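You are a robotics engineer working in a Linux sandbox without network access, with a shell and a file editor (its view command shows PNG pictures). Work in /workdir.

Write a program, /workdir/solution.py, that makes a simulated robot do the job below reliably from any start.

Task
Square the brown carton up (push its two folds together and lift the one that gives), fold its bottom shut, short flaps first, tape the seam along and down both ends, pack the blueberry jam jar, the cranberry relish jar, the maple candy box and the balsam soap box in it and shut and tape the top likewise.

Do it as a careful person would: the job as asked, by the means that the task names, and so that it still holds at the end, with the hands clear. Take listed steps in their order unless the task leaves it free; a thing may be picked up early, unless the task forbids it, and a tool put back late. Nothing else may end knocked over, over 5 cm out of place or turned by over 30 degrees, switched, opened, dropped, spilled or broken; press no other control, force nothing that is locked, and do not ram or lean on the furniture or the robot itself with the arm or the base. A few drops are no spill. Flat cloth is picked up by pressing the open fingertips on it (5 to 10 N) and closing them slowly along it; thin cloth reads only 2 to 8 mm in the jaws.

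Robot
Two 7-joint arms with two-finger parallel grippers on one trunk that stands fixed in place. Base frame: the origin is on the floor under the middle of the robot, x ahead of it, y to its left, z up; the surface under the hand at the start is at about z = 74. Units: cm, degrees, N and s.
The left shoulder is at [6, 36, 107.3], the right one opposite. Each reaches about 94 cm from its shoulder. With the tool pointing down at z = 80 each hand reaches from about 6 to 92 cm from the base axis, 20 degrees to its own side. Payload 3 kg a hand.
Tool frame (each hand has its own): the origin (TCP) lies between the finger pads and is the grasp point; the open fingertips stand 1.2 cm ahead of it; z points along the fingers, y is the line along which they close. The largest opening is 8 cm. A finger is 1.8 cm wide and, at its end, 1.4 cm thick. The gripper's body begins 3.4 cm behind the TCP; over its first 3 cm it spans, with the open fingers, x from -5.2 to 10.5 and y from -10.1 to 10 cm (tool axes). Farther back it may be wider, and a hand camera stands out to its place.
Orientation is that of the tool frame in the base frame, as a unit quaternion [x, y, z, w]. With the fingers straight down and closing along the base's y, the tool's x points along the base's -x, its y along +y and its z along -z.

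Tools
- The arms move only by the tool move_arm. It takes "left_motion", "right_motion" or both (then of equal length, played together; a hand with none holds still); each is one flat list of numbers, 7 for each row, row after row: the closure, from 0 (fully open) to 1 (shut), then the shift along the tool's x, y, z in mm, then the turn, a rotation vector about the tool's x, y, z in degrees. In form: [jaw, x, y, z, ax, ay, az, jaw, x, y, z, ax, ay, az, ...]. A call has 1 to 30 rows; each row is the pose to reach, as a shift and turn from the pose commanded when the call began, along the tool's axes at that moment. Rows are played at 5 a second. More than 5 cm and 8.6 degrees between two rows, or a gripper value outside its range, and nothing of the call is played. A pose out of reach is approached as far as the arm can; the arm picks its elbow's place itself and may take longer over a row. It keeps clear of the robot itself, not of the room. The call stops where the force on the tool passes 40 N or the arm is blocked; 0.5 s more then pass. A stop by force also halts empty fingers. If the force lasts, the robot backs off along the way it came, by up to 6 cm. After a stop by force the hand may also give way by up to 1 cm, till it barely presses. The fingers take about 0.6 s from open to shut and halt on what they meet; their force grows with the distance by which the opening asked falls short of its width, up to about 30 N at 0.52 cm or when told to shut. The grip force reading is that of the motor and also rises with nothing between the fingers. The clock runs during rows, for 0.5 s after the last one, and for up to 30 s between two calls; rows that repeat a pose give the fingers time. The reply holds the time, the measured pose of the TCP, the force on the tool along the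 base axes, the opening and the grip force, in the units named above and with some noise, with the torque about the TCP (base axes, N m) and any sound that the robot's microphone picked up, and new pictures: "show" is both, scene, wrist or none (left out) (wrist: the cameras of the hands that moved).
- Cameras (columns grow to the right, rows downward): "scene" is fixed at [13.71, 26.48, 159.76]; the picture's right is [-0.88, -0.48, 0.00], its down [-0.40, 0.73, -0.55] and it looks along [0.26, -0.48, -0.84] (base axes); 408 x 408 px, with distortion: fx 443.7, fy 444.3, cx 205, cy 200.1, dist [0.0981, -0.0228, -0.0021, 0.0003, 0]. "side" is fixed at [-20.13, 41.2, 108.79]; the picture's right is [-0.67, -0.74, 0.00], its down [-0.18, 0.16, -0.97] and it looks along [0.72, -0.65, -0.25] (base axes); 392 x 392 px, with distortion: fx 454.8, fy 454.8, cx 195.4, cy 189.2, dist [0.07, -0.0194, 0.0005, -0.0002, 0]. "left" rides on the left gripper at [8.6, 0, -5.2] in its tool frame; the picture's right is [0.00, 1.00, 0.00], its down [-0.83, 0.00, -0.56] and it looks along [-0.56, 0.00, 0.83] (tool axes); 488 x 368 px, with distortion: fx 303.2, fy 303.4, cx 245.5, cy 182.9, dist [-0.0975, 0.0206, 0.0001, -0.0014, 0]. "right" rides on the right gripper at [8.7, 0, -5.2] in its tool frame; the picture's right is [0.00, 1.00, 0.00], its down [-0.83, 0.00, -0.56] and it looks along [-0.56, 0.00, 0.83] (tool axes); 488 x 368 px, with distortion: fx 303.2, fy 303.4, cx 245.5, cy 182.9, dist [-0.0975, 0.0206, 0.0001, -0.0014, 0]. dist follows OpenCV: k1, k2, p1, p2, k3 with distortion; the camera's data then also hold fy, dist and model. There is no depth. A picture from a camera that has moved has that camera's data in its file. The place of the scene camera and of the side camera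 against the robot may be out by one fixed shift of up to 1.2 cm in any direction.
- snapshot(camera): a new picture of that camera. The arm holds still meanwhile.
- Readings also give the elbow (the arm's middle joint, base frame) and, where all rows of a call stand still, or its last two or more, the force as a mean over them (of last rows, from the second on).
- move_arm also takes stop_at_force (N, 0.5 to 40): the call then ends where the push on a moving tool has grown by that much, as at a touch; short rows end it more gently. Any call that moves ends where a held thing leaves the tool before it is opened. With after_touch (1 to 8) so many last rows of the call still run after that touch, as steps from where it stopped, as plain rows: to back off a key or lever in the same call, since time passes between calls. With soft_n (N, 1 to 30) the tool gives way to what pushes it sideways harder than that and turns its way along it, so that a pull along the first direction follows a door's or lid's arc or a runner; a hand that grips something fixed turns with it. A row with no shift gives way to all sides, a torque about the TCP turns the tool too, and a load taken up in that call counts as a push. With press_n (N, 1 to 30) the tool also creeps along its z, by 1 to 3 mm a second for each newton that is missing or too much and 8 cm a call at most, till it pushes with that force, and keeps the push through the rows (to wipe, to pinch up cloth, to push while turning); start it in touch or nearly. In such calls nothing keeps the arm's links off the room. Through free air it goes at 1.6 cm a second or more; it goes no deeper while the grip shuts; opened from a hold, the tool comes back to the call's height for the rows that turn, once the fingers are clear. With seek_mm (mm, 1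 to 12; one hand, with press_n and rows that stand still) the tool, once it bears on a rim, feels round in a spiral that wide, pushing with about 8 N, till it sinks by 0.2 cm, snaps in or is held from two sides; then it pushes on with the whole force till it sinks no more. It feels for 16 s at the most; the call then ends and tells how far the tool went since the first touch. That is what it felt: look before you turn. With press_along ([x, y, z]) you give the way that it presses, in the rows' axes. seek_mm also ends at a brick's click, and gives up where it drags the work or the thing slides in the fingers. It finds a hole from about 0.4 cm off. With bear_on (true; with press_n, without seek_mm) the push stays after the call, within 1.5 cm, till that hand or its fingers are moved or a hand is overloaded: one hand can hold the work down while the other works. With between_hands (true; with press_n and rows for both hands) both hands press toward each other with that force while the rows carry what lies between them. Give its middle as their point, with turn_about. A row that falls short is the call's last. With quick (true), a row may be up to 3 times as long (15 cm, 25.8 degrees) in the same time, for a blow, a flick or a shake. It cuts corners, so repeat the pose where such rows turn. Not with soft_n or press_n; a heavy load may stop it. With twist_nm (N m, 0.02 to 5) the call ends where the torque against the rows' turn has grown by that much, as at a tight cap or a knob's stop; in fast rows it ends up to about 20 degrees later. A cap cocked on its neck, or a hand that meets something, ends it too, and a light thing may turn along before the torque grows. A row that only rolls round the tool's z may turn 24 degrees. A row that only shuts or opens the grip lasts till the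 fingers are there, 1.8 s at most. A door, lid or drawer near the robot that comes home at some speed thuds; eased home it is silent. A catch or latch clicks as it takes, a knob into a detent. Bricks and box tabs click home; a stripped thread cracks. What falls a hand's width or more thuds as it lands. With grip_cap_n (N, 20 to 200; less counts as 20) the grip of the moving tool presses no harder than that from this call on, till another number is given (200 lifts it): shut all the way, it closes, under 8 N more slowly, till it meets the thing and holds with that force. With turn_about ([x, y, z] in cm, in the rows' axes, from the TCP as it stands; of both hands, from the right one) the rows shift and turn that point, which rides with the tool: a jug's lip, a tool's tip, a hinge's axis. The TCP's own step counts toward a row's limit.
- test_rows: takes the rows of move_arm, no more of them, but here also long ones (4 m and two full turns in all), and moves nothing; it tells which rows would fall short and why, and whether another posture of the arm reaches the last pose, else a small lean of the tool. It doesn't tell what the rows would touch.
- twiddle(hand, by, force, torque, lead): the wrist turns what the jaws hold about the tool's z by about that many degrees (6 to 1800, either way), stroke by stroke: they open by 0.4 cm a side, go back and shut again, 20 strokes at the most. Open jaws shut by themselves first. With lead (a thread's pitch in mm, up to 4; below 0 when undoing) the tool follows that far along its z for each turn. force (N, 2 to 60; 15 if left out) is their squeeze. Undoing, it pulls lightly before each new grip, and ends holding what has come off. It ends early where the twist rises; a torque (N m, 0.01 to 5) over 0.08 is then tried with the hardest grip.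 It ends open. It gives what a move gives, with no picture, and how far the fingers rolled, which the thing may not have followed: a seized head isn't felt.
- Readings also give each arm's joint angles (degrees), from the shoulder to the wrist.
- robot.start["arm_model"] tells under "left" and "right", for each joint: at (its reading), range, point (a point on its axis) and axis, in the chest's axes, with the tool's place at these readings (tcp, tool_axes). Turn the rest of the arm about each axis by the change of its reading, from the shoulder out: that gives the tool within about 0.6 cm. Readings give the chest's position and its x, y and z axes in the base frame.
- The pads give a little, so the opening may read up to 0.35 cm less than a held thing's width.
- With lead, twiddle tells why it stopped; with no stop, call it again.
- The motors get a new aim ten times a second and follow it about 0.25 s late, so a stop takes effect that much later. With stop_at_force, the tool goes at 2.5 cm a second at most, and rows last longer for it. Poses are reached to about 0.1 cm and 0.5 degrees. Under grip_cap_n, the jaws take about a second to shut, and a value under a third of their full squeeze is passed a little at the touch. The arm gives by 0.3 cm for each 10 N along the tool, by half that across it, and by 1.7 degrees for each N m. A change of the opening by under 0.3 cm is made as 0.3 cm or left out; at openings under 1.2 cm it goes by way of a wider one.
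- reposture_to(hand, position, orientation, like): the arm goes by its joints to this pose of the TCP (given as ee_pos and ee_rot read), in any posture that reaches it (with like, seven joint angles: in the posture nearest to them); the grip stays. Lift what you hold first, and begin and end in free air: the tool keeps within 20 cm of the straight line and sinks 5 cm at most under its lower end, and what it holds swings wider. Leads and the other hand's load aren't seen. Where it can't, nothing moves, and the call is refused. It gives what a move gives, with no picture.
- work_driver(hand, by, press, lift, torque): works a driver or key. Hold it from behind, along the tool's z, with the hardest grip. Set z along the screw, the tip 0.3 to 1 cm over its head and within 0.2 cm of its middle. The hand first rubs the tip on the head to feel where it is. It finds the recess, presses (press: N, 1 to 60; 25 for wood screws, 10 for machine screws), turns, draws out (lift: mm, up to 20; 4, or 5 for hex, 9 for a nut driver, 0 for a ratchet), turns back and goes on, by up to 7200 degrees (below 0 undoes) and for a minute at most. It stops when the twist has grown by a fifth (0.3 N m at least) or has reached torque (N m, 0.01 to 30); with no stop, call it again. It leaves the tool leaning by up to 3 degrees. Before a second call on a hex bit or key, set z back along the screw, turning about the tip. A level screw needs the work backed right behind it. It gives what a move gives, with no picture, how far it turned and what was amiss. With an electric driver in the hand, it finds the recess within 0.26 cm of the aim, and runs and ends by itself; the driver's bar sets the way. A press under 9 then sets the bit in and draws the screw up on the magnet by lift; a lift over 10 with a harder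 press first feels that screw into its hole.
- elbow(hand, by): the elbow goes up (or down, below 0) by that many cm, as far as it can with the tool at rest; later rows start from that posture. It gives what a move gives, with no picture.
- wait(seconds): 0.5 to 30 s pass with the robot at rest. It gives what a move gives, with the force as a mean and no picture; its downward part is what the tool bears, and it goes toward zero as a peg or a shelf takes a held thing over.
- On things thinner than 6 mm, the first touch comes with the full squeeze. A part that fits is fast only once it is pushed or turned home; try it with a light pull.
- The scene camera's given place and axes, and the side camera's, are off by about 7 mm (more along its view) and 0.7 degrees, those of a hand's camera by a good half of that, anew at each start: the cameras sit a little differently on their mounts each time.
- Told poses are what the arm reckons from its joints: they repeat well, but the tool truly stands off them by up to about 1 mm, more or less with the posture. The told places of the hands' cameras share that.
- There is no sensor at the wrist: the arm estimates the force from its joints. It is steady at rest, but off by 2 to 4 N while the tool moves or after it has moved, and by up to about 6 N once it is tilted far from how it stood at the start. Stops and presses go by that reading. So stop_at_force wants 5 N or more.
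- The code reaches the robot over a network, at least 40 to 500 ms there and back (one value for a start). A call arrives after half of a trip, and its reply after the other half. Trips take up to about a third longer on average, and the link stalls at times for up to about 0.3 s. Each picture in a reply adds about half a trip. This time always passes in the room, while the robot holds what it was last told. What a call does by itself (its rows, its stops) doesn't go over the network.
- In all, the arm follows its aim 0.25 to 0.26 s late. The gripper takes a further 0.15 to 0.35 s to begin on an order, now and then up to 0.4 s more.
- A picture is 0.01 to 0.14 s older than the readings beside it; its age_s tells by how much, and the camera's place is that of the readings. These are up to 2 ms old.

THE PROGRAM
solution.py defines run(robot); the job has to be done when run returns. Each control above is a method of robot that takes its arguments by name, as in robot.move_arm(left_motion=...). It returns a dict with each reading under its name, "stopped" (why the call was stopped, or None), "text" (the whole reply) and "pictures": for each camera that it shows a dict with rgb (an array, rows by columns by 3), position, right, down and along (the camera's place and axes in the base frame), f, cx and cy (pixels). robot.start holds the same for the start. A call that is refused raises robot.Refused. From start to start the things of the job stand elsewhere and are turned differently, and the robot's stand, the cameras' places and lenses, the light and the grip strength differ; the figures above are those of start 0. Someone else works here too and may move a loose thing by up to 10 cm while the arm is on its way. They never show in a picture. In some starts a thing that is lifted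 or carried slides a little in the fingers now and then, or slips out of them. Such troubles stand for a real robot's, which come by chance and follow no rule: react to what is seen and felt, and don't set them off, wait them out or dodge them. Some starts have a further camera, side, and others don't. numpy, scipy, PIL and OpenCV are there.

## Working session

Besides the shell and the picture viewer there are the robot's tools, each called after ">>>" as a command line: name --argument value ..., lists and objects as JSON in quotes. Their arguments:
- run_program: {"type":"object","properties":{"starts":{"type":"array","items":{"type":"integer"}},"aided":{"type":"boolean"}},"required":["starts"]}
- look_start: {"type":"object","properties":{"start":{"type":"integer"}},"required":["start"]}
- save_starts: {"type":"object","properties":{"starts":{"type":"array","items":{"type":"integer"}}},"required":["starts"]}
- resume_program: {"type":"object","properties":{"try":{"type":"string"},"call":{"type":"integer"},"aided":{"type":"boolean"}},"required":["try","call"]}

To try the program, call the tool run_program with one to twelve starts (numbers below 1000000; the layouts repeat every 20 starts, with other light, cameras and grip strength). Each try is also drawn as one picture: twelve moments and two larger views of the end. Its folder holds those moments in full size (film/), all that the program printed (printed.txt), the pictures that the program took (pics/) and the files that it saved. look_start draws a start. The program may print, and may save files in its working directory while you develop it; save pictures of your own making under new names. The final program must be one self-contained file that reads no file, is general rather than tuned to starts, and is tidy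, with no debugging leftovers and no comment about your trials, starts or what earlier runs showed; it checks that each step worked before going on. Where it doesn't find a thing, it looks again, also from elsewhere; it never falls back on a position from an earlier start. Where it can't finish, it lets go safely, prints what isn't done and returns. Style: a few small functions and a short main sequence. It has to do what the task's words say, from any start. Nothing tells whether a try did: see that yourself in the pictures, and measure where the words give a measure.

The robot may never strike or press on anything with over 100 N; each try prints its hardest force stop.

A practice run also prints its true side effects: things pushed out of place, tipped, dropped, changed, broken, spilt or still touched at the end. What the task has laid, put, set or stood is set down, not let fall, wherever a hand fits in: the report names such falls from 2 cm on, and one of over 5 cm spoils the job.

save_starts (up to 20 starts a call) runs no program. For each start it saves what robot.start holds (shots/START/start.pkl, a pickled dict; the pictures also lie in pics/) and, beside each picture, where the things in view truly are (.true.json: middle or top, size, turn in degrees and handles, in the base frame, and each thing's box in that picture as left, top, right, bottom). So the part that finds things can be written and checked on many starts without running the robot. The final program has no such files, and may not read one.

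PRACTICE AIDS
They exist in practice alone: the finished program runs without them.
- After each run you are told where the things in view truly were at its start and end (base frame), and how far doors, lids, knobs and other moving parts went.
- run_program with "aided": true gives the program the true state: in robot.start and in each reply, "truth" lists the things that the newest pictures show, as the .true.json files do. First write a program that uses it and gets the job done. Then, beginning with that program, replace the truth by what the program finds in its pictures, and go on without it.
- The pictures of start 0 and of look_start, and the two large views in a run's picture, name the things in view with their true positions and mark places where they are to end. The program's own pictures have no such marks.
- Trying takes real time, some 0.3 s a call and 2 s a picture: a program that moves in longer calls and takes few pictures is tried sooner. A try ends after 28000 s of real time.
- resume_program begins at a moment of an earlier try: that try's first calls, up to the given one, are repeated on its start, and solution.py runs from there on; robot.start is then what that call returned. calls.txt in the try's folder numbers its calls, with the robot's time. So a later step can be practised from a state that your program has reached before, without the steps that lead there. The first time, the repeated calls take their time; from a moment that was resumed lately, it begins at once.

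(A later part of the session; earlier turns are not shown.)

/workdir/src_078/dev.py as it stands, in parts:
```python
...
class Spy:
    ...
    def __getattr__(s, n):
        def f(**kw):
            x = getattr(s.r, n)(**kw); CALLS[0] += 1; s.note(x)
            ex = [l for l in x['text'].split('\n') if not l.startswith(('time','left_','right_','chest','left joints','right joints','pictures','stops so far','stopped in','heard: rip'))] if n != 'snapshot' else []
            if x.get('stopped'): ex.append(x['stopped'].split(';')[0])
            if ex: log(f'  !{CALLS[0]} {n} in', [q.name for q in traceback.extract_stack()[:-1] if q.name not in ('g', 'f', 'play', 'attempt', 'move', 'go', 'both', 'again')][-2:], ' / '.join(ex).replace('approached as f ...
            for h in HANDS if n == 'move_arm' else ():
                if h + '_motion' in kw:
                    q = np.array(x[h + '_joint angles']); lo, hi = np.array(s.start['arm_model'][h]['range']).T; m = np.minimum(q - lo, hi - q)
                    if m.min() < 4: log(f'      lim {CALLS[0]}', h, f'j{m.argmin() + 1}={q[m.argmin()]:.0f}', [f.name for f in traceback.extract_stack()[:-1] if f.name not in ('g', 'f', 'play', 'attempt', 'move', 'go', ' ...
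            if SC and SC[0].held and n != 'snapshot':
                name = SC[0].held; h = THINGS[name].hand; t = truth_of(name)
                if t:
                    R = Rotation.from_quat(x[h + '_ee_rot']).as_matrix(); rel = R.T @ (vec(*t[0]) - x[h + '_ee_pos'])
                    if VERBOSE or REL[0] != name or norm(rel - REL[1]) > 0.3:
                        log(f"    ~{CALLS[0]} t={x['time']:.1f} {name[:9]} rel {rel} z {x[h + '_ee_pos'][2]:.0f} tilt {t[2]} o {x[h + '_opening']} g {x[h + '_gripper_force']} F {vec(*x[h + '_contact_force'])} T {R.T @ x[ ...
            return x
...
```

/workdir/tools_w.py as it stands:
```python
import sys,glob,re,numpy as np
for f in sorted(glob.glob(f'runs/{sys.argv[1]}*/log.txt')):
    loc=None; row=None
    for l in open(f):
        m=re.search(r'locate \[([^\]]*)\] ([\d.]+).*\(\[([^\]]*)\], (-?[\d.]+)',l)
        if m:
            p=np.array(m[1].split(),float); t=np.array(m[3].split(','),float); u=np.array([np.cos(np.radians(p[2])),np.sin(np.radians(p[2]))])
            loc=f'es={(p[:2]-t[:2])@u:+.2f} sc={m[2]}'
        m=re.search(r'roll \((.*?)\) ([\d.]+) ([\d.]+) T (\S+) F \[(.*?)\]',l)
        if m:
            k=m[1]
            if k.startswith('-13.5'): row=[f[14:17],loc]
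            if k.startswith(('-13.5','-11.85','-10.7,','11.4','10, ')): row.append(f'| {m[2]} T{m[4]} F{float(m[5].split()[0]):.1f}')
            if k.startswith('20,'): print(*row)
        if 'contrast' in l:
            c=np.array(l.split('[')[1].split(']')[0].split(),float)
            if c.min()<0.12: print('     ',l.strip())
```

>>> run_program --starts '[226,312,313,120,304,314,315,319]' --aided true

```text
start 226: the program ran to its end; ended at 1028 s after 446 calls; force stops 0; side effects: none; picture: runs/081_start226/film.png
truly, at the start (base frame, cm): brown carton middle [61.3, -20.5, 74.2], turned -106.0 degrees; blueberry jam jar middle [73.5, 4.1, 76.8], turned 84.0 degrees; brown carton inside top [56.5, -19.1, 81.8], turned -106.0 degrees; cranberry relish jar middle [73.7, 13.9, 76.8], turned -109.0 degrees; maple candy box middle [60.0, 3.6, 75.5], turned 170.0 degrees; balsam soap box middle [55.7, 18.0, 75.5], turned 60.0 degrees; brown carton back bottom flap middle [48.2, -32.4, 75.1], turned to 0.0 degrees (shut 90.0, open 0.0); brown carton front bottom flap middle [52.3, -17.9, 74.2], turned to 0.0 degrees (shut 90.0, open 0.0); brown carton back wall middle [57.2, -34.9, 75.1], turned to 178.0 degrees (shut 90.0, open 0.0); brown carton left bottom flap middle [53.6, -14.7, 74.8], turned to 0.0 degrees (shut 90.0, open 0.0); brown carton right bottom flap middle [47.6, -35.8, 74.4], turned to -0.0 degrees (shut 90.0, open 0.0); brown carton left wall middle [62.3, -17.1, 74.8], turned to 2.0 degrees (shut 90.0, open 0.0); brown carton back top flap middle [66.3, -37.5, 75.1], turned to 0.0 degrees (shut 90.0, open 0.0); brown carton front top flap middle [70.3, -23.0, 74.2], turned to 0.0 degrees (shut 90.0, open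 0.0); brown carton left top flap middle [70.9, -19.5, 74.8], turned to 0.0 degrees (shut 90.0, open 0.0); red tape gun middle [65.4, -55.4, 76.9], turned 10.0 degrees
truly, at the end (base frame, cm): brown carton middle [53.3, -28.1, 79.7], turned -117.0 degrees; blueberry jam jar middle [43.4, -23.1, 77.2], turned -178.0 degrees; brown carton inside top [46.4, -24.6, 74.8], turned -117.0 degrees; cranberry relish jar middle [49.3, -26.4, 77.2], turned 162.0 degrees; maple candy box middle [42.1, -30.2, 76.2], turned 160.0 degrees; balsam soap box middle [48.8, -18.2, 76.2], turned 147.0 degrees; brown carton right top flap middle [43.3, -31.1, 84.4], turned to 97.4 degrees (shut 90.0, open 0.0); brown carton right wall middle [41.5, -34.4, 79.7], turned to 91.9 degrees (shut 90.0, open 0.0); brown carton front top flap middle [49.9, -26.4, 85.3], turned to 90.5 degrees (shut 90.0, open 0.0); red tape gun middle [67.4, -55.4, 76.9], turned 10.0 degrees; brown carton back top flap middle [43.2, -22.4, 85.3], turned to 90.4 degrees (shut 90.0, open 0.0); brown carton right bottom flap middle [43.3, -31.0, 74.6], turned to 89.8 degrees (shut 90.0, open 0.0)
truly, parts that move: brown carton back bottom flap turns from 90 (shut) to 0 (open) degrees: 0 at the start, 0 to 90.5 on the way, 90.1 at the end; brown carton front bottom flap turns from 90 (shut) to 0 (open) degrees: 0 at the start, 0 to 90.5 on the way, 90.1 at the end; brown carton back wall turns from 90 (shut) to 0 (open) degrees: 178 at the start, 45 to 178 on the way, 88.1 at the end; brown carton left bottom flap turns from 90 (shut) to 0 (open) degrees: 0 at the start, -0.4 to 155.2 on the way, 89.8 at the end; brown carton right bottom flap turns from 90 (shut) to 0 (open) degrees: -0 at the start, -0.5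 to 155.9 on the way, 89.8 at the end; brown carton left wall turns from 90 (shut) to 0 (open) degrees: 2 at the start, 2 to 135 on the way, 91.9 at the end; brown carton back top flap turns from 90 (shut) to 0 (open) degrees: 0 at the start, -163.4 to 90.5 on the way, 90.4 at the end; brown carton front top flap turns from 90 (shut) to 0 (open) degrees: 0 at the start, -157.4 to 90.6 on the way, 90.5 at the end
DONE

start 312: the program ran to its end; ended at 1272 s after 522 calls; force stops 0; side effects: balsam soap box was let fall 2 cm into its place; picture: runs/081_start312/film.png
truly, at the start (base frame, cm): brown carton middle [48.3, -18.5, 74.2], turned -91.0 degrees; blueberry jam jar middle [58.9, 3.1, 76.8], turned -84.0 degrees; brown carton inside top [43.4, -18.5, 81.8], turned -91.0 degrees; cranberry relish jar middle [53.5, 14.2, 76.8], turned -173.0 degrees; maple candy box middle [38.9, -0.7, 75.5], turned -167.0 degrees; balsam soap box middle [41.1, 15.6, 75.5], turned -128.0 degrees; brown carton back top flap middle [57.6, -33.6, 75.1], turned to 0.0 degrees (shut 90.0, open 0.0); brown carton right top flap middle [57.1, -37.1, 74.4], turned to -0.0 degrees (shut 90.0, open 0.0); brown carton back wall middle [48.2, -33.5, 75.1], turned to 178.0 degrees (shut 90.0, open 0.0); brown carton right wall middle [48.1, -37.0, 74.4], turned to 2.0 degrees (shut 90.0, open 0.0); brown carton front top flap middle [57.7, -18.6, 74.2], turned to 0.0 degrees (shut 90.0, open 0.0); carton leaflet middle [78.5, -17.0, 87.3], turned -76.0 degrees; brown carton back bottom flap middle [38.8, -33.4, 75.1], turned to 0.0 degrees (shut 90.0, open 0.0); brown carton left top flap middle [57.4, -15.1, 74.8], turned to 0.0 degrees (shut 90.0,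 open 0.0); brown carton right bottom flap middle [39.1, -36.9, 74.4], turned to -0.0 degrees (shut 90.0, open 0.0); brown carton left wall middle [48.4, -15.0, 74.8], turned to 2.0 degrees (shut 90.0, open 0.0)
truly, at the end (base frame, cm): brown carton middle [48.9, -26.6, 79.7], turned -112.0 degrees; blueberry jam jar middle [38.7, -22.1, 77.1], turned 25.0 degrees; brown carton inside top [41.8, -23.8, 74.8], turned -112.0 degrees; cranberry relish jar middle [44.8, -25.0, 77.1], turned 109.0 degrees; maple candy box middle [37.8, -29.4, 76.2], turned 164.0 degrees; balsam soap box middle [44.0, -16.6, 76.2], turned -29.0 degrees; red tape gun middle [50.7, -62.4, 76.9], turned 25.0 degrees; brown carton right top flap middle [39.3, -30.4, 84.8], turned to 91.7 degrees (shut 90.0, open 0.0); brown carton right wall middle [37.8, -33.9, 79.7], turned to 92.2 degrees (shut 90.0, open 0.0); brown carton front top flap middle [45.4, -25.2, 85.3], turned to 90.3 degrees (shut 90.0, open 0.0); brown carton back top flap middle [38.4, -21.8, 85.3], turned to 90.5 degrees (shut 90.0, open 0.0); brown carton right bottom flap middle [39.3, -30.4, 74.5], turned to 89.7 degrees (shut 90.0, open 0.0)
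truly, parts that move: brown carton back top flap turns from 90 (shut) to 0 (open) degrees: 0 at the start, -160.5 to 90.5 on the way, 90.5 at the end; brown carton right top flap turns from 90 (shut) to 0 (open) degrees: -0 at the start, -162.9 to 152.6 on the way, 91.7 at the end; brown carton back wall turns from 90 (shut) to 0 (open) degrees: 178 at the start, 45 to 178 on the way, 87.8 at the end; brown carton right wall turns from 90 (shut) to 0 (open) degrees: 2 at the start, 2 to 135 on the way, 92.2 at the end; brown carton front top flap turns from 90 (shut) to 0 (open) degrees: 0 at the start, -160 to 90.4 on the way, 90.3 at the end; brown carton back bottom flap turns from 90 (shut) to 0 (open) degrees: 0 at the start, 0 to 90.5 on the way, 90 at the end; brown carton left top flap turns from 90 (shut) to 0 (open) degrees: 0 at the start, -157.8 to 158 on the way, 96.3 at the end; brown carton right bottom flap turns from 90 (shut) to 0 (open) degrees: -0 at the start, -0.1 to 153.6 on the way, 89.7 at the end
the tape gun slipped; it is taken up again
DONE

start 313: the program ran to its end; ended at 1262 s after 558 calls; force stops 0; side effects: balsam soap box was let fall 2 cm into its place; picture: runs/081_start313/film.png
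truly, at the start (base frame, cm): brown carton middle [41.9, -29.7, 74.2], turned -62.0 degrees; blueberry jam jar middle [59.5, -5.6, 76.8], turned -173.0 degrees; brown carton inside top [37.5, -32.1, 81.8], turned -62.0 degrees; cranberry relish jar middle [56.8, 9.3, 76.8], turned -96.0 degrees; maple candy box middle [38.3, -6.7, 75.5], turned 148.0 degrees; balsam soap box middle [43.2, 3.9, 75.5], turned -96.0 degrees; brown carton left wall middle [40.2, -26.6, 74.8], turned to 2.0 degrees (shut 90.0, open 0.0); brown carton front bottom flap middle [33.6, -34.2, 74.2], turned to 0.0 degrees (shut 90.0, open 0.0); brown carton left bottom flap middle [32.3, -30.9, 74.8], turned to 0.0 degrees (shut 90.0, open 0.0); brown carton back wall middle [49.0, -42.9, 75.1], turned to 178.0 degrees (shut 90.0, open 0.0); brown carton back bottom flap middle [40.7, -47.3, 75.1], turned to 0.0 degrees (shut 90.0, open 0.0); brown carton front top flap middle [50.1, -25.3, 74.2], turned to 0.0 degrees (shut 90.0, open 0.0); brown carton left top flap middle [48.1, -22.3, 74.8], turned to 0.0 degrees (shut 90.0, open 0.0); brown carton right wall middle [50.7, -46.0, 74.4], turned to 2.0 degrees (shut 90.0, open 0.0); brown carton right bottom flap middle [42.7, -50.3, 74.4], turned to -0.0 degrees (shut 90.0, open 0.0); brown carton back top flap middle [57.3, -38.4, 75.1], turned to 0.0 degrees (shut 90.0, open 0.0)
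truly, at the end (base frame, cm): brown carton middle [49.3, -27.2, 79.7], turned -112.0 degrees; blueberry jam jar middle [39.4, -22.0, 77.1], turned -66.0 degrees; brown carton inside top [42.1, -24.4, 74.8], turned -112.0 degrees; cranberry relish jar middle [45.7, -25.5, 77.1], turned -173.0 degrees; maple candy box middle [38.6, -29.6, 76.2], turned 164.0 degrees; balsam soap box middle [43.7, -17.8, 76.2], turned -29.0 degrees; red tape gun middle [48.7, -63.1, 76.9], turned 21.0 degrees; brown carton right top flap middle [39.7, -31.0, 84.7], turned to 93.9 degrees (shut 90.0, open 0.0); brown carton right wall middle [38.1, -34.5, 79.7], turned to 92.2 degrees (shut 90.0, open 0.0); brown carton front top flap middle [45.7, -25.8, 85.3], turned to 90.4 degrees (shut 90.0, open 0.0); brown carton back top flap middle [38.8, -22.4, 85.3], turned to 90.3 degrees (shut 90.0, open 0.0); brown carton right bottom flap middle [39.7, -31.0, 74.5], turned to 89.7 degrees (shut 90.0, open 0.0)
truly, parts that move: brown carton left wall turns from 90 (shut) to 0 (open) degrees: 2 at the start, 2 to 135 on the way, 92.2 at the end; brown carton front bottom flap turns from 90 (shut) to 0 (open) degrees: 0 at the start, 0 to 90.4 on the way, 90 at the end; brown carton left bottom flap turns from 90 (shut) to 0 (open) degrees: 0 at the start, -0.2 to 156.7 on the way, 89.7 at the end; brown carton back wall turns from 90 (shut) to 0 (open) degrees: 178 at the start, 45 to 178 on the way, 87.8 at the end; brown carton back bottom flap turns from 90 (shut) to 0 (open) degrees: 0 at the start, 0 to 90.5 on the way, 90 at the end; brown carton front top flap turns from 90 (shut) to 0 (open) degrees: 0 at the start, -162.1 to 90.4 on the way, 90.4 at the end; brown carton left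 top flap turns from 90 (shut) to 0 (open) degrees: 0 at the start, -156.2 to 149.6 on the way, 90.8 at the end; brown carton right wall turns from 90 (shut) to 0 (open) degrees: 2 at the start, 2 to 135 on the way, 92.2 at the end
the cranberry relish jar slipped; it is taken up again
DONE

start 120: the program ran to its end; ended at 871 s after 346 calls; force stops 0; side effects: none; picture: runs/081_start120/film.png
truly, at the start (base frame, cm): brown carton middle [43.0, -19.0, 74.2], turned -90.0 degrees; blueberry jam jar middle [52.2, -3.2, 76.8], turned -174.0 degrees; brown carton inside top [38.0, -19.0, 81.8], turned -90.0 degrees; cranberry relish jar middle [48.5, 9.6, 76.8], turned 71.0 degrees; maple candy box middle [40.1, 0.4, 75.5], turned -177.0 degrees; balsam soap box middle [35.4, 9.4, 75.5], turned -167.0 degrees; brown carton back wall middle [43.0, -34.0, 75.1], turned to 178.0 degrees (shut 90.0, open 0.0); brown carton back top flap middle [52.4, -34.0, 75.1], turned to 0.0 degrees (shut 90.0, open 0.0); brown carton right wall middle [43.0, -37.5, 74.4], turned to 2.0 degrees (shut 90.0, open 0.0); brown carton right top flap middle [52.0, -37.5, 74.4], turned to -0.0 degrees (shut 90.0, open 0.0); brown carton back bottom flap middle [33.6, -34.0, 75.1], turned to 0.0 degrees (shut 90.0, open 0.0); brown carton right bottom flap middle [34.0, -37.5, 74.4], turned to -0.0 degrees (shut 90.0, open 0.0); brown carton front top flap middle [52.4, -19.0, 74.2], turned to 0.0 degrees (shut 90.0, open 0.0); brown carton left wall middle [43.0, -15.5, 74.8], turned to 2.0 degrees (shut 90.0, open 0.0); brown carton left top flap middle [52.0, -15.5, 74.8], turned to 0.0 degrees (shut 90.0, open 0.0); brown carton front bottom flap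 middle [33.6, -19.0, 74.2], turned to 0.0 degrees (shut 90.0, open 0.0)
truly, at the end (base frame, cm): brown carton middle [34.8, -23.4, 87.1], turned -107.0 degrees; blueberry jam jar middle [67.9, 1.1, 76.8], turned -174.0 degrees; brown carton inside top [42.2, -25.7, 92.1], turned -107.0 degrees; cranberry relish jar middle [58.9, 7.1, 76.8], turned 76.0 degrees; maple candy box middle [49.0, 15.2, 75.5], turned -177.0 degrees; balsam soap box middle [35.3, 9.6, 75.5], turned -167.0 degrees; brown carton right bottom flap middle [40.0, -32.4, 92.2], turned to 92.1 degrees (shut 90.0, open 0.0); brown carton right wall middle [39.0, -36.1, 87.1], turned to 92.4 degrees (shut 90.0, open 0.0); red tape gun middle [46.8, -59.5, 76.9], turned 10.0 degrees; brown carton back bottom flap middle [46.1, -26.2, 92.7], turned to 90.4 degrees (shut 90.0, open 0.0); brown carton front bottom flap middle [38.5, -24.6, 92.7], turned to 90.4 degrees (shut 90.0, open 0.0); brown carton back wall middle [49.7, -27.3, 87.1], turned to 87.6 degrees (shut 90.0, open 0.0); brown carton right top flap middle [39.0, -36.1, 78.2], turned to -0.1 degrees (shut 90.0, open 0.0); brown carton left bottom flap middle [44.6, -18.4, 92.1], turned to 93.9 degrees (shut 90.0, open 0.0); brown carton left wall middle [45.6, -14.7, 87.1], turned to 92.4 degrees (shut 90.0, open 0.0); brown carton back top flap middle [49.6, -27.3, 77.8], turned to 1.4 degrees (shut 90.0, open 0.0)
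truly, parts that move: brown carton back wall turns from 90 (shut) to 0 (open) degrees: 178 at the start, 45 to 178 on the way, 87.6 at the end; brown carton back top flap turns from 90 (shut) to 0 (open) degrees: 0 at the start, 0 to 2.3 on the way, 1.4 at the end; brown carton right wall turns from 90 (shut) to 0 (open) degrees: 2 at the start, 2 to 135 on the way, 92.4 at the end; brown carton right top flap turns from 90 (shut) to 0 (open) degrees: -0 at the start, -0.1 to -0 on the way, -0.1 at the end; brown carton back bottom flap turns from 90 (shut) to 0 (open) degrees: 0 at the start, 0 to 90.4 on the way, 90.4 at the end; brown carton right bottom flap turns from 90 (shut) to 0 (open) degrees: -0 at the start, -0.1 to 151.6 on the way, 92.1 at the end; brown carton front top flap turns from 90 (shut) to 0 (open) degrees: 0 at the start, -0.8 to 0.8 on the way, 0.1 at the end; brown carton left wall turns from 90 (shut) to 0 (open) degrees: 2 at the start, 2 to 135 on the way, 92.4 at the end
STOP 4 the tape does not lie along the seam and down both ends

start 304: the program ran to its end; ended at 1119 s after 414 calls; force stops 1, the hardest at 40 N; side effects: none; picture: runs/081_start304/film.png
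truly, at the start (base frame, cm): brown carton middle [40.5, -11.3, 74.2], turned -101.0 degrees; blueberry jam jar middle [51.6, 14.1, 76.8], turned 64.0 degrees; brown carton inside top [35.6, -10.3, 81.8], turned -101.0 degrees; cranberry relish jar middle [51.6, 25.6, 76.8], turned -179.0 degrees; maple candy box middle [40.8, 9.9, 75.5], turned 135.0 degrees; balsam soap box middle [36.6, 19.6, 75.5], turned -4.0 degrees; carton leaflet middle [72.4, -17.2, 87.3], turned -97.0 degrees; brown carton left top flap middle [50.0, -9.5, 74.8], turned to 0.0 degrees (shut 90.0, open 0.0); brown carton front top flap middle [49.7, -13.0, 74.2], turned to 0.0 degrees (shut 90.0, open 0.0); brown carton back top flap middle [46.9, -27.7, 75.1], turned to 0.0 degrees (shut 90.0, open 0.0); brown carton left wall middle [41.1, -7.8, 74.8], turned to 2.0 degrees (shut 90.0, open 0.0); brown carton right top flap middle [45.9, -31.1, 74.4], turned to -0.0 degrees (shut 90.0, open 0.0); brown carton back wall middle [37.7, -26.0, 75.1], turned to 178.0 degrees (shut 90.0, open 0.0); brown carton right wall middle [37.0, -29.5, 74.4], turned to 2.0 degrees (shut 90.0, open 0.0); brown carton left bottom flap middle [32.3, -6.1, 74.8], turned to 0.0 degrees (shut 90.0, open 0.0); brown carton front bottom flap middle [31.3, -9.5, 74.2], turned to 0.0 degrees (shut 90.0, open 0.0)
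truly, at the end (base frame, cm): brown carton middle [49.5, -26.5, 79.7], turned -110.0 degrees; blueberry jam jar middle [38.7, -22.1, 77.1], turned 169.0 degrees; brown carton inside top [42.3, -23.9, 74.8], turned -110.0 degrees; cranberry relish jar middle [45.3, -24.9, 77.1], turned 92.0 degrees; maple candy box middle [38.6, -29.5, 76.2], turned -14.0 degrees; balsam soap box middle [44.1, -16.6, 76.2], turned -27.0 degrees; red tape gun middle [42.9, -49.5, 76.9], turned 12.0 degrees; brown carton right top flap middle [40.0, -30.6, 84.7], turned to 93.8 degrees (shut 90.0, open 0.0); brown carton right wall middle [38.6, -34.1, 79.7], turned to 92.2 degrees (shut 90.0, open 0.0); brown carton front top flap middle [45.9, -25.2, 85.3], turned to 90.4 degrees (shut 90.0, open 0.0); brown carton back top flap middle [38.9, -22.0, 85.3], turned to 90.4 degrees (shut 90.0, open 0.0); brown carton right bottom flap middle [40.0, -30.6, 74.5], turned to 89.7 degrees (shut 90.0, open 0.0)
truly, parts that move: brown carton left top flap turns from 90 (shut) to 0 (open) degrees: 0 at the start, -160.5 to 157.5 on the way, 95.2 at the end; brown carton front top flap turns from 90 (shut) to 0 (open) degrees: 0 at the start, -159.1 to 90.4 on the way, 90.4 at the end; brown carton back top flap turns from 90 (shut) to 0 (open) degrees: 0 at the start, -162.5 to 90.5 on the way, 90.4 at the end; brown carton left wall turns from 90 (shut) to 0 (open) degrees: 2 at the start, 2 to 135 on the way, 92.2 at the end; brown carton right top flap turns from 90 (shut) to 0 (open) degrees: -0 at the start, -161.1 to 156.7 on the way, 93.8 at the end; brown carton back wall turns from 90 (shut) to 0 (open) degrees: 178 at the start, 45 to 178 on the way, 87.8 at the end; brown carton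 right wall turns from 90 (shut) to 0 (open) degrees: 2 at the start, 2 to 135 on the way, 92.2 at the end; brown carton left bottom flap turns from 90 (shut) to 0 (open) degrees: 0 at the start, 0 to 159.4 on the way, 89.7 at the end
STOP 8 stopped in row 4 (left hand): the force on the tool passed its limit at 40 N (the readings are from after the stop); the commanded pose is now the mea

start 314: the program ran to its end; ended at 1169 s after 481 calls; force stops 0; side effects: none; picture: runs/081_start314/film.png
truly, at the start (base frame, cm): blueberry jam jar middle [63.4, 6.1, 76.8], turned 159.0 degrees; brown carton inside top [42.7, -17.3, 81.8], turned -94.0 degrees; cranberry relish jar middle [64.2, 14.7, 76.8], turned -90.0 degrees; maple candy box middle [42.0, 3.3, 75.5], turned -137.0 degrees; balsam soap box middle [45.0, 17.2, 75.5], turned -153.0 degrees; brown carton back wall middle [46.5, -32.6, 75.1], turned to 178.0 degrees (shut 90.0, open 0.0); brown carton back top flap middle [55.8, -33.3, 75.1], turned to 0.0 degrees (shut 90.0, open 0.0); brown carton left wall middle [47.9, -14.2, 74.8], turned to 2.0 degrees (shut 90.0, open 0.0); brown carton right wall middle [46.2, -36.1, 74.4], turned to 2.0 degrees (shut 90.0, open 0.0); brown carton back bottom flap middle [37.1, -31.9, 75.1], turned to 0.0 degrees (shut 90.0, open 0.0); brown carton front top flap middle [57.0, -18.4, 74.2], turned to 0.0 degrees (shut 90.0, open 0.0); brown carton left top flap middle [56.8, -14.8, 74.8], turned to 0.0 degrees (shut 90.0, open 0.0); brown carton front bottom flap middle [38.2, -16.9, 74.2], turned to 0.0 degrees (shut 90.0, open 0.0); brown carton right top flap middle [55.1, -36.8, 74.4], turned to -0.0 degrees (shut 90.0, open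 0.0); brown carton left bottom flap middle [38.9, -13.5, 74.8], turned to 0.0 degrees (shut 90.0, open 0.0); brown carton right bottom flap middle [37.2, -35.4, 74.4], turned to -0.0 degrees (shut 90.0, open 0.0)
truly, at the end (base frame, cm): brown carton middle [49.6, -26.6, 79.7], turned -110.0 degrees; blueberry jam jar middle [38.9, -22.2, 77.1], turned -94.0 degrees; brown carton inside top [42.4, -24.0, 74.8], turned -110.0 degrees; cranberry relish jar middle [45.6, -24.8, 77.1], turned -170.0 degrees; maple candy box middle [38.6, -29.7, 76.2], turned -14.0 degrees; balsam soap box middle [44.0, -16.7, 76.2], turned -25.0 degrees; red tape gun middle [53.6, -55.2, 76.9], turned 26.0 degrees; brown carton right top flap middle [40.1, -30.7, 84.8], turned to 91.2 degrees (shut 90.0, open 0.0); brown carton right wall middle [38.6, -34.2, 79.7], turned to 92.2 degrees (shut 90.0, open 0.0); brown carton front top flap middle [46.0, -25.3, 85.3], turned to 90.3 degrees (shut 90.0, open 0.0); brown carton back top flap middle [39.0, -22.1, 85.3], turned to 90.4 degrees (shut 90.0, open 0.0); brown carton right bottom flap middle [40.1, -30.7, 74.5], turned to 89.7 degrees (shut 90.0, open 0.0)
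truly, parts that move: brown carton back wall turns from 90 (shut) to 0 (open) degrees: 178 at the start, 45 to 178 on the way, 87.8 at the end; brown carton back top flap turns from 90 (shut) to 0 (open) degrees: 0 at the start, -163 to 90.5 on the way, 90.4 at the end; brown carton left wall turns from 90 (shut) to 0 (open) degrees: 2 at the start, 2 to 135 on the way, 92.2 at the end; brown carton right wall turns from 90 (shut) to 0 (open) degrees: 2 at the start, 2 to 135 on the way, 92.2 at the end; brown carton back bottom flap turns from 90 (shut) to 0 (open) degrees: 0 at the start, 0 to 90.4 on the way, 90 at the end; brown carton front top flap turns from 90 (shut) to 0 (open) degrees: 0 at the start, -164.5 to 90.4 on the way, 90.3 at the end; brown carton left top flap turns from 90 (shut) to 0 (open) degrees: 0 at the start, -158.5 to 156.6 on the way, 94.7 at the end; brown carton front bottom flap turns from 90 (shut) to 0 (open) degrees: 0 at the start, 0 to 90.5 on the way, 90 at the end
DONE

start 315: the program ran to its end; ended at 1237 s after 504 calls; force stops 0; side effects: none; picture: runs/081_start315/film.png
truly, at the start (base frame, cm): blueberry jam jar middle [56.4, 11.4, 76.8], turned -106.0 degrees; brown carton inside top [43.6, -16.7, 81.8], turned -69.0 degrees; cranberry relish jar middle [52.5, 21.4, 76.8], turned 79.0 degrees; maple candy box middle [42.3, 9.9, 75.5], turned -136.0 degrees; balsam soap box middle [40.4, 23.8, 75.5], turned 1.0 degrees; brown carton left wall middle [47.0, -11.6, 74.8], turned to 2.0 degrees (shut 90.0, open 0.0); brown carton back wall middle [53.6, -28.9, 75.1], turned to 178.0 degrees (shut 90.0, open 0.0); brown carton left bottom flap middle [38.6, -14.8, 74.8], turned to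 0.0 degrees (shut 90.0, open 0.0); brown carton front bottom flap middle [39.5, -18.3, 74.2], turned to 0.0 degrees (shut 90.0, open 0.0); brown carton back bottom flap middle [44.9, -32.3, 75.1], turned to 0.0 degrees (shut 90.0, open 0.0); brown carton left top flap middle [55.4, -8.4, 74.8], turned to 0.0 degrees (shut 90.0, open 0.0); brown carton front top flap middle [57.0, -11.5, 74.2], turned to 0.0 degrees (shut 90.0, open 0.0); brown carton back top flap middle [62.4, -25.5, 75.1], turned to 0.0 degrees (shut 90.0, open 0.0); brown carton right wall middle [54.9, -32.2, 74.4], turned to 2.0 degrees (shut 90.0, open 0.0); brown carton right bottom flap middle [46.5, -35.4, 74.4], turned to -0.0 degrees (shut 90.0, open 0.0); brown carton right top flap middle [63.3, -29.0, 74.4], turned to -0.0 degrees (shut 90.0, open 0.0)
truly, at the end (base frame, cm): brown carton middle [48.5, -26.8, 79.7], turned -112.0 degrees; blueberry jam jar middle [37.9, -22.6, 77.1], turned -3.0 degrees; brown carton inside top [41.3, -24.0, 74.8], turned -112.0 degrees; cranberry relish jar middle [44.6, -25.0, 77.1], turned -7.0 degrees; maple candy box middle [36.8, -28.8, 76.2], turned -18.0 degrees; balsam soap box middle [42.9, -17.0, 76.2], turned -28.0 degrees; red tape gun middle [48.1, -50.1, 76.9], turned 15.0 degrees; brown carton right top flap middle [38.8, -30.6, 84.5], turned to 95.8 degrees (shut 90.0, open 0.0); brown carton right wall middle [37.3, -34.1, 79.7], turned to 92.1 degrees (shut 90.0, open 0.0); brown carton front top flap middle [44.9, -25.4, 85.3], turned to 90.4 degrees (shut 90.0, open 0.0); brown carton back top flap middle [37.9, -22.0, 85.3], turned to 90.4 degrees (shut 90.0, open 0.0); brown carton right bottom flap middle [38.8, -30.6, 74.5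], turned to 89.7 degrees (shut 90.0, open 0.0)
truly, parts that move: brown carton left wall turns from 90 (shut) to 0 (open) degrees: 2 at the start, 2 to 135 on the way, 92.1 at the end; brown carton back wall turns from 90 (shut) to 0 (open) degrees: 178 at the start, 45 to 178 on the way, 87.9 at the end; brown carton left bottom flap turns from 90 (shut) to 0 (open) degrees: 0 at the start, -0.3 to 158.2 on the way, 89.7 at the end; brown carton front bottom flap turns from 90 (shut) to 0 (open) degrees: 0 at the start, 0 to 90.4 on the way, 90 at the end; brown carton back bottom flap turns from 90 (shut) to 0 (open) degrees: 0 at the start, 0 to 90.5 on the way, 90 at the end; brown carton left top flap turns from 90 (shut) to 0 (open) degrees: 0 at the start, -160.3 to 154 on the way, 91.6 at the end; brown carton front top flap turns from 90 (shut) to 0 (open) degrees: 0 at the start, -160.2 to 90.5 on the way, 90.4 at the end; brown carton back top flap turns from 90 (shut) to 0 (open) degrees: 0 at the start, -159.8 to 90.4 on the way, 90.4 at the end
DONE

start 319: the program ran to its end; ended at 873 s after 381 calls; force stops 1, the hardest at 40 N; side effects: none; picture: runs/081_start319/film.png
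truly, at the start (base frame, cm): brown carton middle [54.5, -25.5, 74.2], turned -100.0 degrees; blueberry jam jar middle [60.2, -6.7, 76.8], turned 143.0 degrees; brown carton inside top [49.6, -24.6, 81.8], turned -100.0 degrees; cranberry relish jar middle [58.0, 5.1, 76.8], turned 168.0 degrees; maple candy box middle [42.6, -2.1, 75.5], turned 170.0 degrees; balsam soap box middle [43.2, 7.8, 75.5], turned -155.0 degrees; brown carton front bottom flap middle [45.3, -23.8, 74.2], turned to 0.0 degrees (shut 90.0, open 0.0); brown carton back wall middle [51.9, -40.2, 75.1], turned to 178.0 degrees (shut 90.0, open 0.0); brown carton back bottom flap middle [42.6, -38.6, 75.1], turned to 0.0 degrees (shut 90.0, open 0.0); brown carton left bottom flap middle [46.2, -20.4, 74.8], turned to 0.0 degrees (shut 90.0, open 0.0); brown carton left wall middle [55.1, -22.0, 74.8], turned to 2.0 degrees (shut 90.0, open 0.0); brown carton right bottom flap middle [42.4, -42.1, 74.4], turned to -0.0 degrees (shut 90.0, open 0.0); brown carton right wall middle [51.3, -43.7, 74.4], turned to 2.0 degrees (shut 90.0, open 0.0); brown carton front top flap middle [63.7, -27.1, 74.2], turned to 0.0 degrees (shut 90.0, open 0.0); brown carton left top flap middle [64.0, -23.6, 74.8], turned to 0.0 degrees (shut 90.0, open 0.0); brown carton back top flap middle [61.1, -41.9, 75.1], turned to 0.0 degrees (shut 90.0, open 0.0)
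truly, at the end (base frame, cm): brown carton middle [48.8, -27.0, 79.7], turned -112.0 degrees; blueberry jam jar middle [37.9, -22.4, 77.1], turned -72.0 degrees; brown carton inside top [41.7, -24.0, 74.8], turned -112.0 degrees; cranberry relish jar middle [44.5, -24.9, 77.1], turned 95.0 degrees; maple candy box middle [37.1, -29.5, 76.2], turned 163.0 degrees; balsam soap box middle [43.4, -16.8, 76.2], turned -31.0 degrees; red tape gun middle [52.9, -60.4, 76.9], turned 2.0 degrees; brown carton right top flap middle [39.1, -30.7, 84.5], turned to 96.3 degrees (shut 90.0, open 0.0); brown carton right wall middle [37.5, -34.1, 79.7], turned to 92.2 degrees (shut 90.0, open 0.0); brown carton front top flap middle [45.2, -25.5, 85.3], turned to 90.4 degrees (shut 90.0, open 0.0); brown carton back top flap middle [38.3, -22.0, 85.3], turned to 90.3 degrees (shut 90.0, open 0.0); brown carton right bottom flap middle [39.1, -30.6, 74.5], turned to 89.7 degrees (shut 90.0, open 0.0)
truly, parts that move: brown carton front bottom flap turns from 90 (shut) to 0 (open) degrees: 0 at the start, -0.3 to 90.4 on the way, 90 at the end; brown carton back wall turns from 90 (shut) to 0 (open) degrees: 178 at the start, 45 to 178 on the way, 87.8 at the end; brown carton back bottom flap turns from 90 (shut) to 0 (open) degrees: 0 at the start, -0.3 to 90.5 on the way, 90 at the end; brown carton left bottom flap turns from 90 (shut) to 0 (open) degrees: 0 at the start, -0.5 to 158.8 on the way, 89.7 at the end; brown carton left wall turns from 90 (shut) to 0 (open) degrees: 2 at the start, 2 to 135 on the way, 92.2 at the end; brown carton right bottom flap turns from 90 (shut) to 0 (open) degrees: -0 at the start, -0.2 to 155.1 on the way, 89.7 at the end; brown carton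 right wall turns from 90 (shut) to 0 (open) degrees: 2 at the start, 2 to 135 on the way, 92.2 at the end; brown carton front top flap turns from 90 (shut) to 0 (open) degrees: 0 at the start, -161.4 to 90.5 on the way, 90.4 at the end
STOP 8 stopped in row 4 (left hand): the force on the tool passed its limit at 40 N (the readings are from after the stop); the commanded pose is now the mea
```

```bash
cd /workdir; sed -i "s/'-11.5','-11,'/'-11.85','-10.7,'/" tools_w.py; python3 tools_w.py 081; for d in runs/081*; do echo -n "$d: "; grep -A3 "snap" $d/log.txt | grep -E "snap|roll \(" | awk '/snap/{f=1;next} f{print $2 $3 $4; f=0}' | tr '\n' ' '; echo; done
```

```text
120 es=-0.37 sc=0.64 | 2.21 T0.17 F3.9 | 2.21 T0.57 F-2.3 | 2.34 T0.53 F-3.5 | 2.34 T-0.39 F1.2 | 2.52 T-0.97 F3.9
      contrast [ 0.36  0.17  0.01 -0.  ]
120 es=-0.29 sc=0.64 | 2.21 T0.02 F2.3 | 2.21 T0.43 F-3.0 | 2.34 T0.35 F-2.5 | 2.34 T-0.37 F0.9 | 2.55 T-0.97 F5.3
      contrast [ 0.36  0.16  0.   -0.01]
120 es=-0.30 sc=0.66 | 2.21 T0.06 F1.0 | 2.21 T0.31 F-3.0 | 2.31 T0.52 F-1.9 | 2.34 T-0.35 F0.8 | 2.55 T-0.91 F6.4
      contrast [ 0.36  0.21  0.01 -0.01]
120 es=-0.24 sc=0.65 | 2.21 T0.05 F2.7 | 2.21 T0.63 F-0.8 | 2.34 T0.49 F-2.3 | 2.34 T-0.5 F2.1 | 2.55 T-0.93 F5.8
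      contrast [ 0.36  0.15  0.   -0.  ]
226 es=+0.09 sc=0.59 | 2.18 T0.08 F0.9 | 2.22 T0.55 F-3.4 | 2.3 T0.52 F-2.6 | 2.3 T-0.44 F0.9 | 2.5 T-0.76 F4.3
      contrast [ 0.42  0.31  0.05 -0.01]
226 es=-0.09 sc=0.64 | 2.18 T0.05 F1.1 | 2.22 T0.55 F-2.6 | 2.3 T0.43 F-2.0 | 2.3 T-0.4 F1.3 | 2.54 T-0.68 F5.1
      contrast [0.45 0.28 0.02 0.  ]
226 es=-0.21 sc=0.65 | 2.18 T-0.11 F-0.2 | 2.22 T0.59 F-2.9 | 2.3 T0.46 F-3.9 | 2.34 T-0.32 F0.9 | 2.54 T-0.84 F5.3
226 es=+0.15 sc=0.56 | 2.18 T0.06 F0.5 | 2.26 T0.63 F-3.8 | 2.38 T0.56 F-3.2 | 2.3 T-0.25 F0.4 | 2.5 T-0.63 F4.3
304 es=-0.05 sc=0.6 | 2.18 T-0.11 F1.6 | 2.18 T0.82 F-4.0 | 2.26 T0.97 F-4.2 | 2.26 T-0.89 F5.9 | 2.26 T-1.18 F9.0
304 es=-0.18 sc=0.59 | 2.18 T-0.09 F3.7 | 2.18 T0.77 F-4.4 | 2.3 T1.22 F-4.4 | 2.22 T-0.85 F4.3 | 2.38 T-1.58 F12.3
304 es=-0.24 sc=0.59 | 2.18 T-0.15 F4.3 | 2.22 T0.77 F-5.4 | 2.26 T1.15 F-5.1 | 2.26 T-0.92 F3.4 | 2.42 T-1.43 F11.1
312 es=-0.39 sc=0.65 | 2.2 T0.06 F-0.8 | 2.2 T0.62 F-5.4 | 2.23 T0.96 F-9.7 | 2.25 T-0.76 F0.5 | 2.25 T-0.95 F5.7
312 es=-0.39 sc=0.69 | 2.2 T-0.05 F-1.9 | 2.2 T0.29 F-3.7 | 2.25 T1.06 F-8.1 | 2.27 T-1.04 F0.8 | 2.43 T-1.46 F7.0
312 es=-0.40 sc=0.66 | 2.2 T-0.09 F-1.9 | 2.2 T0.57 F-5.2 | 2.25 T1.03 F-7.8 | 2.25 T-0.76 F1.1 | 2.42 T-1.41 F9.2
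312 es=-0.42 sc=0.68 | 2.2 T-0.2 F0.6 | 2.2 T0.68 F-6.8 | 2.28 T0.88 F-7.8 | 2.25 T-1.03 F0.3 | 2.44 T-1.47 F7.2
312 es=-0.38 sc=0.66 | 2.2 T-0.19 F-0.1 | 2.2 T0.69 F-6.6 | 2.25 T0.95 F-7.5 | 2.25 T-1.03 F1.9 | 2.43 T-1.62 F7.2
313 es=+0.18 sc=0.59 | 2.21 T0.37 F5.7 | 2.21 T1.0 F0.5 | 2.34 T1.08 F0.1 | 2.24 T-0.43 F7.1 | 2.44 T-0.92 F12.2
313 es=+0.07 sc=0.61 | 2.21 T0.44 F6.2 | 2.24 T1.12 F0.0 | 2.34 T1.13 F-0.3 | 2.24 T-0.29 F6.0 | 2.41 T-0.77 F11.7
313 es=-0.19 sc=0.63 | 2.21 T0.0 F4.8 | 2.21 T0.66 F-0.1 | 2.31 T1.14 F-1.0 | 2.28 T-0.48 F7.3 | 2.48 T-0.97 F10.3
313 es=-0.08 sc=0.6 | 2.21 T0.1 F5.4 | 2.21 T0.8 F-0.8 | 2.31 T0.95 F1.4 | 2.28 T-0.36 F4.8 | 2.48 T-0.97 F11.6
313 es=-0.16 sc=0.6 | 2.21 T0.1 F5.3 | 2.21 T0.71 F1.8 | 2.31 T0.83 F0.9 | 2.28 T-0.41 F6.2 | 2.48 T-0.93 F11.6
314 es=-0.43 sc=0.65 | 2.21 T0.07 F-0.7 | 2.21 T0.4 F-4.5 | 2.23 T1.13 F-6.7 | 2.3 T-0.84 F1.7 | 2.3 T-0.89 F5.2
314 es=-0.34 sc=0.66 | 2.21 T-0.08 F-0.9 | 2.21 T0.48 F-5.5 | 2.26 T1.11 F-9.0 | 2.28 T-0.84 F0.9 | 2.42 T-1.29 F6.6
314 es=-0.27 sc=0.64 | 2.21 T0.06 F-0.7 | 2.21 T0.48 F-7.3 | 2.28 T1.05 F-8.1 | 2.28 T-0.57 F-0.5 | 2.42 T-1.37 F6.6
314 es=-0.27 sc=0.66 | 2.21 T0.13 F-0.9 | 2.21 T1.03 F-8.4 | 2.28 T1.15 F-7.5 | 2.28 T-0.66 F-0.5 | 2.42 T-1.21 F5.8
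314 es=-0.32 sc=0.64 | 2.21 T0.16 F-1.8 | 2.21 T0.52 F-4.9 | 2.28 T0.93 F-8.5 | 2.26 T-0.62 F-0.8 | 2.4 T-1.23 F5.6
315 es=-0.05 sc=0.57 | 2.21 T-0.21 F-1.2 | 2.24 T0.46 F-7.0 | 2.31 T0.45 F-7.4 | 2.26 T-0.95 F2.6 | 2.39 T-1.43 F6.0
315 es=-0.40 sc=0.57 | 2.21 T-0.26 F-1.4 | 2.21 T0.18 F-5.5 | 2.29 T0.66 F-7.0 | 2.31 T-0.78 F0.5 | 2.5 T-1.42 F6.0
315 es=-0.28 sc=0.63 | 2.21 T-0.19 F0.7 | 2.21 T0.41 F-6.2 | 2.31 T0.54 F-5.5 | 2.29 T-0.92 F1.9 | 2.5 T-1.42 F5.8
315 es=-0.24 sc=0.61 | 2.21 T-0.36 F-1.3 | 2.21 T0.3 F-4.7 | 2.29 T0.68 F-6.0 | 2.29 T-0.77 F1.7 | 2.47 T-1.42 F6.6
315 es=-0.31 sc=0.6 | 2.21 T-0.33 F-0.7 | 2.21 T0.47 F-5.0 | 2.31 T0.57 F-5.7 | 2.29 T-0.95 F1.2 | 2.47 T-1.29 F6.0
319 es=-0.03 sc=0.54 | 2.19 T-0.12 F0.3 | 2.23 T0.64 F-6.7 | 2.33 T0.59 F-5.6 | 2.24 T-0.64 F0.6 | 2.41 T-1.37 F7.4
319 es=+0.29 sc=0.52 | 2.19 T-0.32 F0.8 | 2.23 T0.5 F-6.7 | 2.35 T0.73 F-5.0 | 2.23 T-0.62 F-0.6 | 2.36 T-1.28 F5.9
runs/081_start120: (20,-4,35) (20,-4,35) (20,-4,35) (20,-4,35) 
runs/081_start226: (20,-4,35) (20,-4,35) (20,-4,35) (20,-4,35) 
runs/081_start304: (20,-4,35) (20,-4,35) (20,-4,35) 
runs/081_start312: (20,-4,35) (24,3,70, (24,3,70, (24,3,70, (24,3,70, 
runs/081_start313: (20,-4,35) (20,-4,35) (20,-4,35) (20,-4,35) (20,-4,35) 
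runs/081_start314: (20,-4,35) (24,3,70, (24,3,70, (24,3,70, (24,3,70, 
runs/081_start315: (20,-4,35) (20,-4,35) (20,-4,35) (20,-4,35) (20,-4,35) 
runs/081_start319: (24,3,70, (20,-4,35) 
```

```bash
cd /workdir
sed -i "s/,'heard: rip'))/))/" src/dev.py; for s in 304 319; do grep -B7 -A0 "^STOP" runs/081_start$s/log.txt | cut -c1-110 | grep -v lim; grep "^STOP" runs/081_start$s/log.txt | grep -o "\['run.*"; done; for s in 120 315; do grep -E "locate|took tape" runs/081_start$s/log.txt | grep -B1 "took tape" | grep -v "^--" | cut -c1-50 | head -6; done
```

```text
    roll (24, 3, 70, 8) 2.22 39.9 T -0.31 F [ 2.42 -3.2 ] e [-0.06  0.02]
#397 locate [  42.12  -23.52 -110.07    0.  ] 0.98 babo=90 bato=90 bawa=88 frbo=90 frto=90 lebo=90 leto=95 rib
    contrast [0.41 0.44 0.43 0.43 0.44 0.43 0.42 0.4  0.39 0.4  0.41]
    contrast [0.35 0.34 0.33 0.32]
    contrast [0.37 0.37 0.36 0.35]
#405 locate [  42.13  -23.59 -110.1     0.  ] 0.99 babo=90 bato=90 bawa=88 frbo=90 frto=90 lebo=90 leto=95 rib
  !410 move_arm in ['lay_tape', 'fold_long'] stopped in row 4 (left hand): the force on the tool passed its li
['run:1462', 'seal_top:1323', 'seal:1182', 'again:736', 'lay_tape:1120', 'g:1425', 'fold_long:1089', 'go:287', 'move:284']
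#364 locate [  41.45  -23.7  -112.6     0.  ] 0.79 babo=90 bato=90 bawa=88 frbo=90 frto=90 lebo=90 leto=91 rib
    contrast [0.44 0.44 0.44 0.45 0.46 0.46 0.45 0.45 0.45 0.45 0.39]
    contrast [0.33 0.33 0.33 0.33]
    contrast [0.24 0.31 0.29 0.28]
#372 locate [  41.48  -23.69 -112.29    0.  ] 0.79 babo=90 bato=90 bawa=88 frbo=90 frto=90 lebo=90 leto=91 rib
  !377 move_arm in ['lay_tape', 'fold_long'] stopped in row 4 (left hand): the force on the tool passed its li
['run:1462', 'seal_top:1323', 'seal:1182', 'again:736', 'lay_tape:1120', 'g:1425', 'fold_long:1089', 'go:287', 'move:284']
#153 locate [  42.37  -24.9  -107.15    0.  ] 0.64
#161 took tape gun [ 44.72 -59.4   10.16] ([44.5, 
#203 locate [  42.44  -25.27 -106.46    0.  ] 0.64
#211 took tape gun [ 45.28 -59.6    9.98] ([44.9, 
#253 locate [  42.57  -25.27 -106.39    0.  ] 0.66
#261 took tape gun [ 45.83 -59.51   9.93] ([45.6, 
#26 took tape gun [ 46.42 -50.06  13.73] ([46.3, -
#120 locate [  41.93  -24.92 -108.55    0.  ] 0.57
#128 took tape gun [ 51.95 -54.94  13.43] ([51.8, 
#303 locate [  41.02  -23.25 -112.41    0.  ] 0.57
#311 took tape gun [ 47.49 -55.85  13.67] ([47.3, 
#355 locate [  41.1   -23.27 -113.01    0.  ] 0.63
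```

```bash
cd /workdir; sed -n 1089p runs/081_start304/solution.py; sed -n 405,411p runs/081_start304/calls.txt | tr '\n' ';'; echo; grep -A1 "^STOP" runs/081_start304/log.txt runs/081_start319/log.txt | grep END | cut -c1-260; grep -E "lim (40[6-9]|410)" runs/081_start304/log.txt; grep -E "hold" runs/081_start304/log.txt | tr '\n' ' '; sed -n 162,168p runs/081_start120/calls.txt | tr '\n' ';';  sed -n 312,318p runs/081_start315/calls.txt | tr '\n' ';'
```

```text
    rig.go('right', rig.here('right', Z * 3 + box.t), rig.here('right', Z * 12 + box.t * 6), step=2)
405 1093.1 s snapshot;406 1097.6 s move_arm;407 1100.8 s move_arm;408 1103.4 s move_arm;409 1107.1 s move_arm;410 1108.8 s move_arm;411 1111.3 s move_arm;
runs/081_start304/log.txt-#410 END t=1109 | l [ 39.5 -28.9  87.1] F[ 1. -2.  2.] o8.0 [39, 42, 25, 100, -118, 25, 114] | r [ 47.7 -21.9  89.5] F[-1. -2.  1.] o8.0 [18, 17, -7, 124, 22, 76, 17]
runs/081_start319/log.txt-#377 END t=865 | l [ 38.6 -28.8  87. ] F[-1.  0.  2.] o8.0 [37, 42, 28, 101, -121, 25, 115] | r [ 47.  -22.   89.2] F[-1. -1.  0.] o8.0 [18, 16, -8, 125, 24, 75, 18]
#118 hold [-0.3 -3.2 19.4]       lim 139 left j7=117 hold_down       lim 140 left j7=117 hold_down #140 hold [ 0.  -2.1 21.3]       lim 307 left j7=120 hold_down       lim 308 left j7=120 hold_down #308 hold [-1.5 -2.7 20.8]       lim 329 left j7=119 hold_down       lim 330 left j7=119 hold_down #330 hold [-0.1 -3.8 20.8]       lim 359 left j7=116 hold_down       lim 360 left j7=117 hold_down #360 hold [-1.1 -3.1 17.3]       lim 381 left j7=119 hold_down       lim 382 left j7=119 hold_down #382 hold [ 0.4 -3.2 21.4] 162 387.0 s move_arm;163 387.3 s snapshot;164 394.4 s move_arm;165 396.8 s move_arm;166 397.1 s snapshot;167 399.9 s move_arm;168 402.3 s move_arm;312 769.9 s move_arm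;313 770.1 s snapshot;314 776.9 s move_arm;315 779.2 s move_arm;316 779.4 s snapshot;317 781.8 s move_arm;318 784.0 s move_arm;
```

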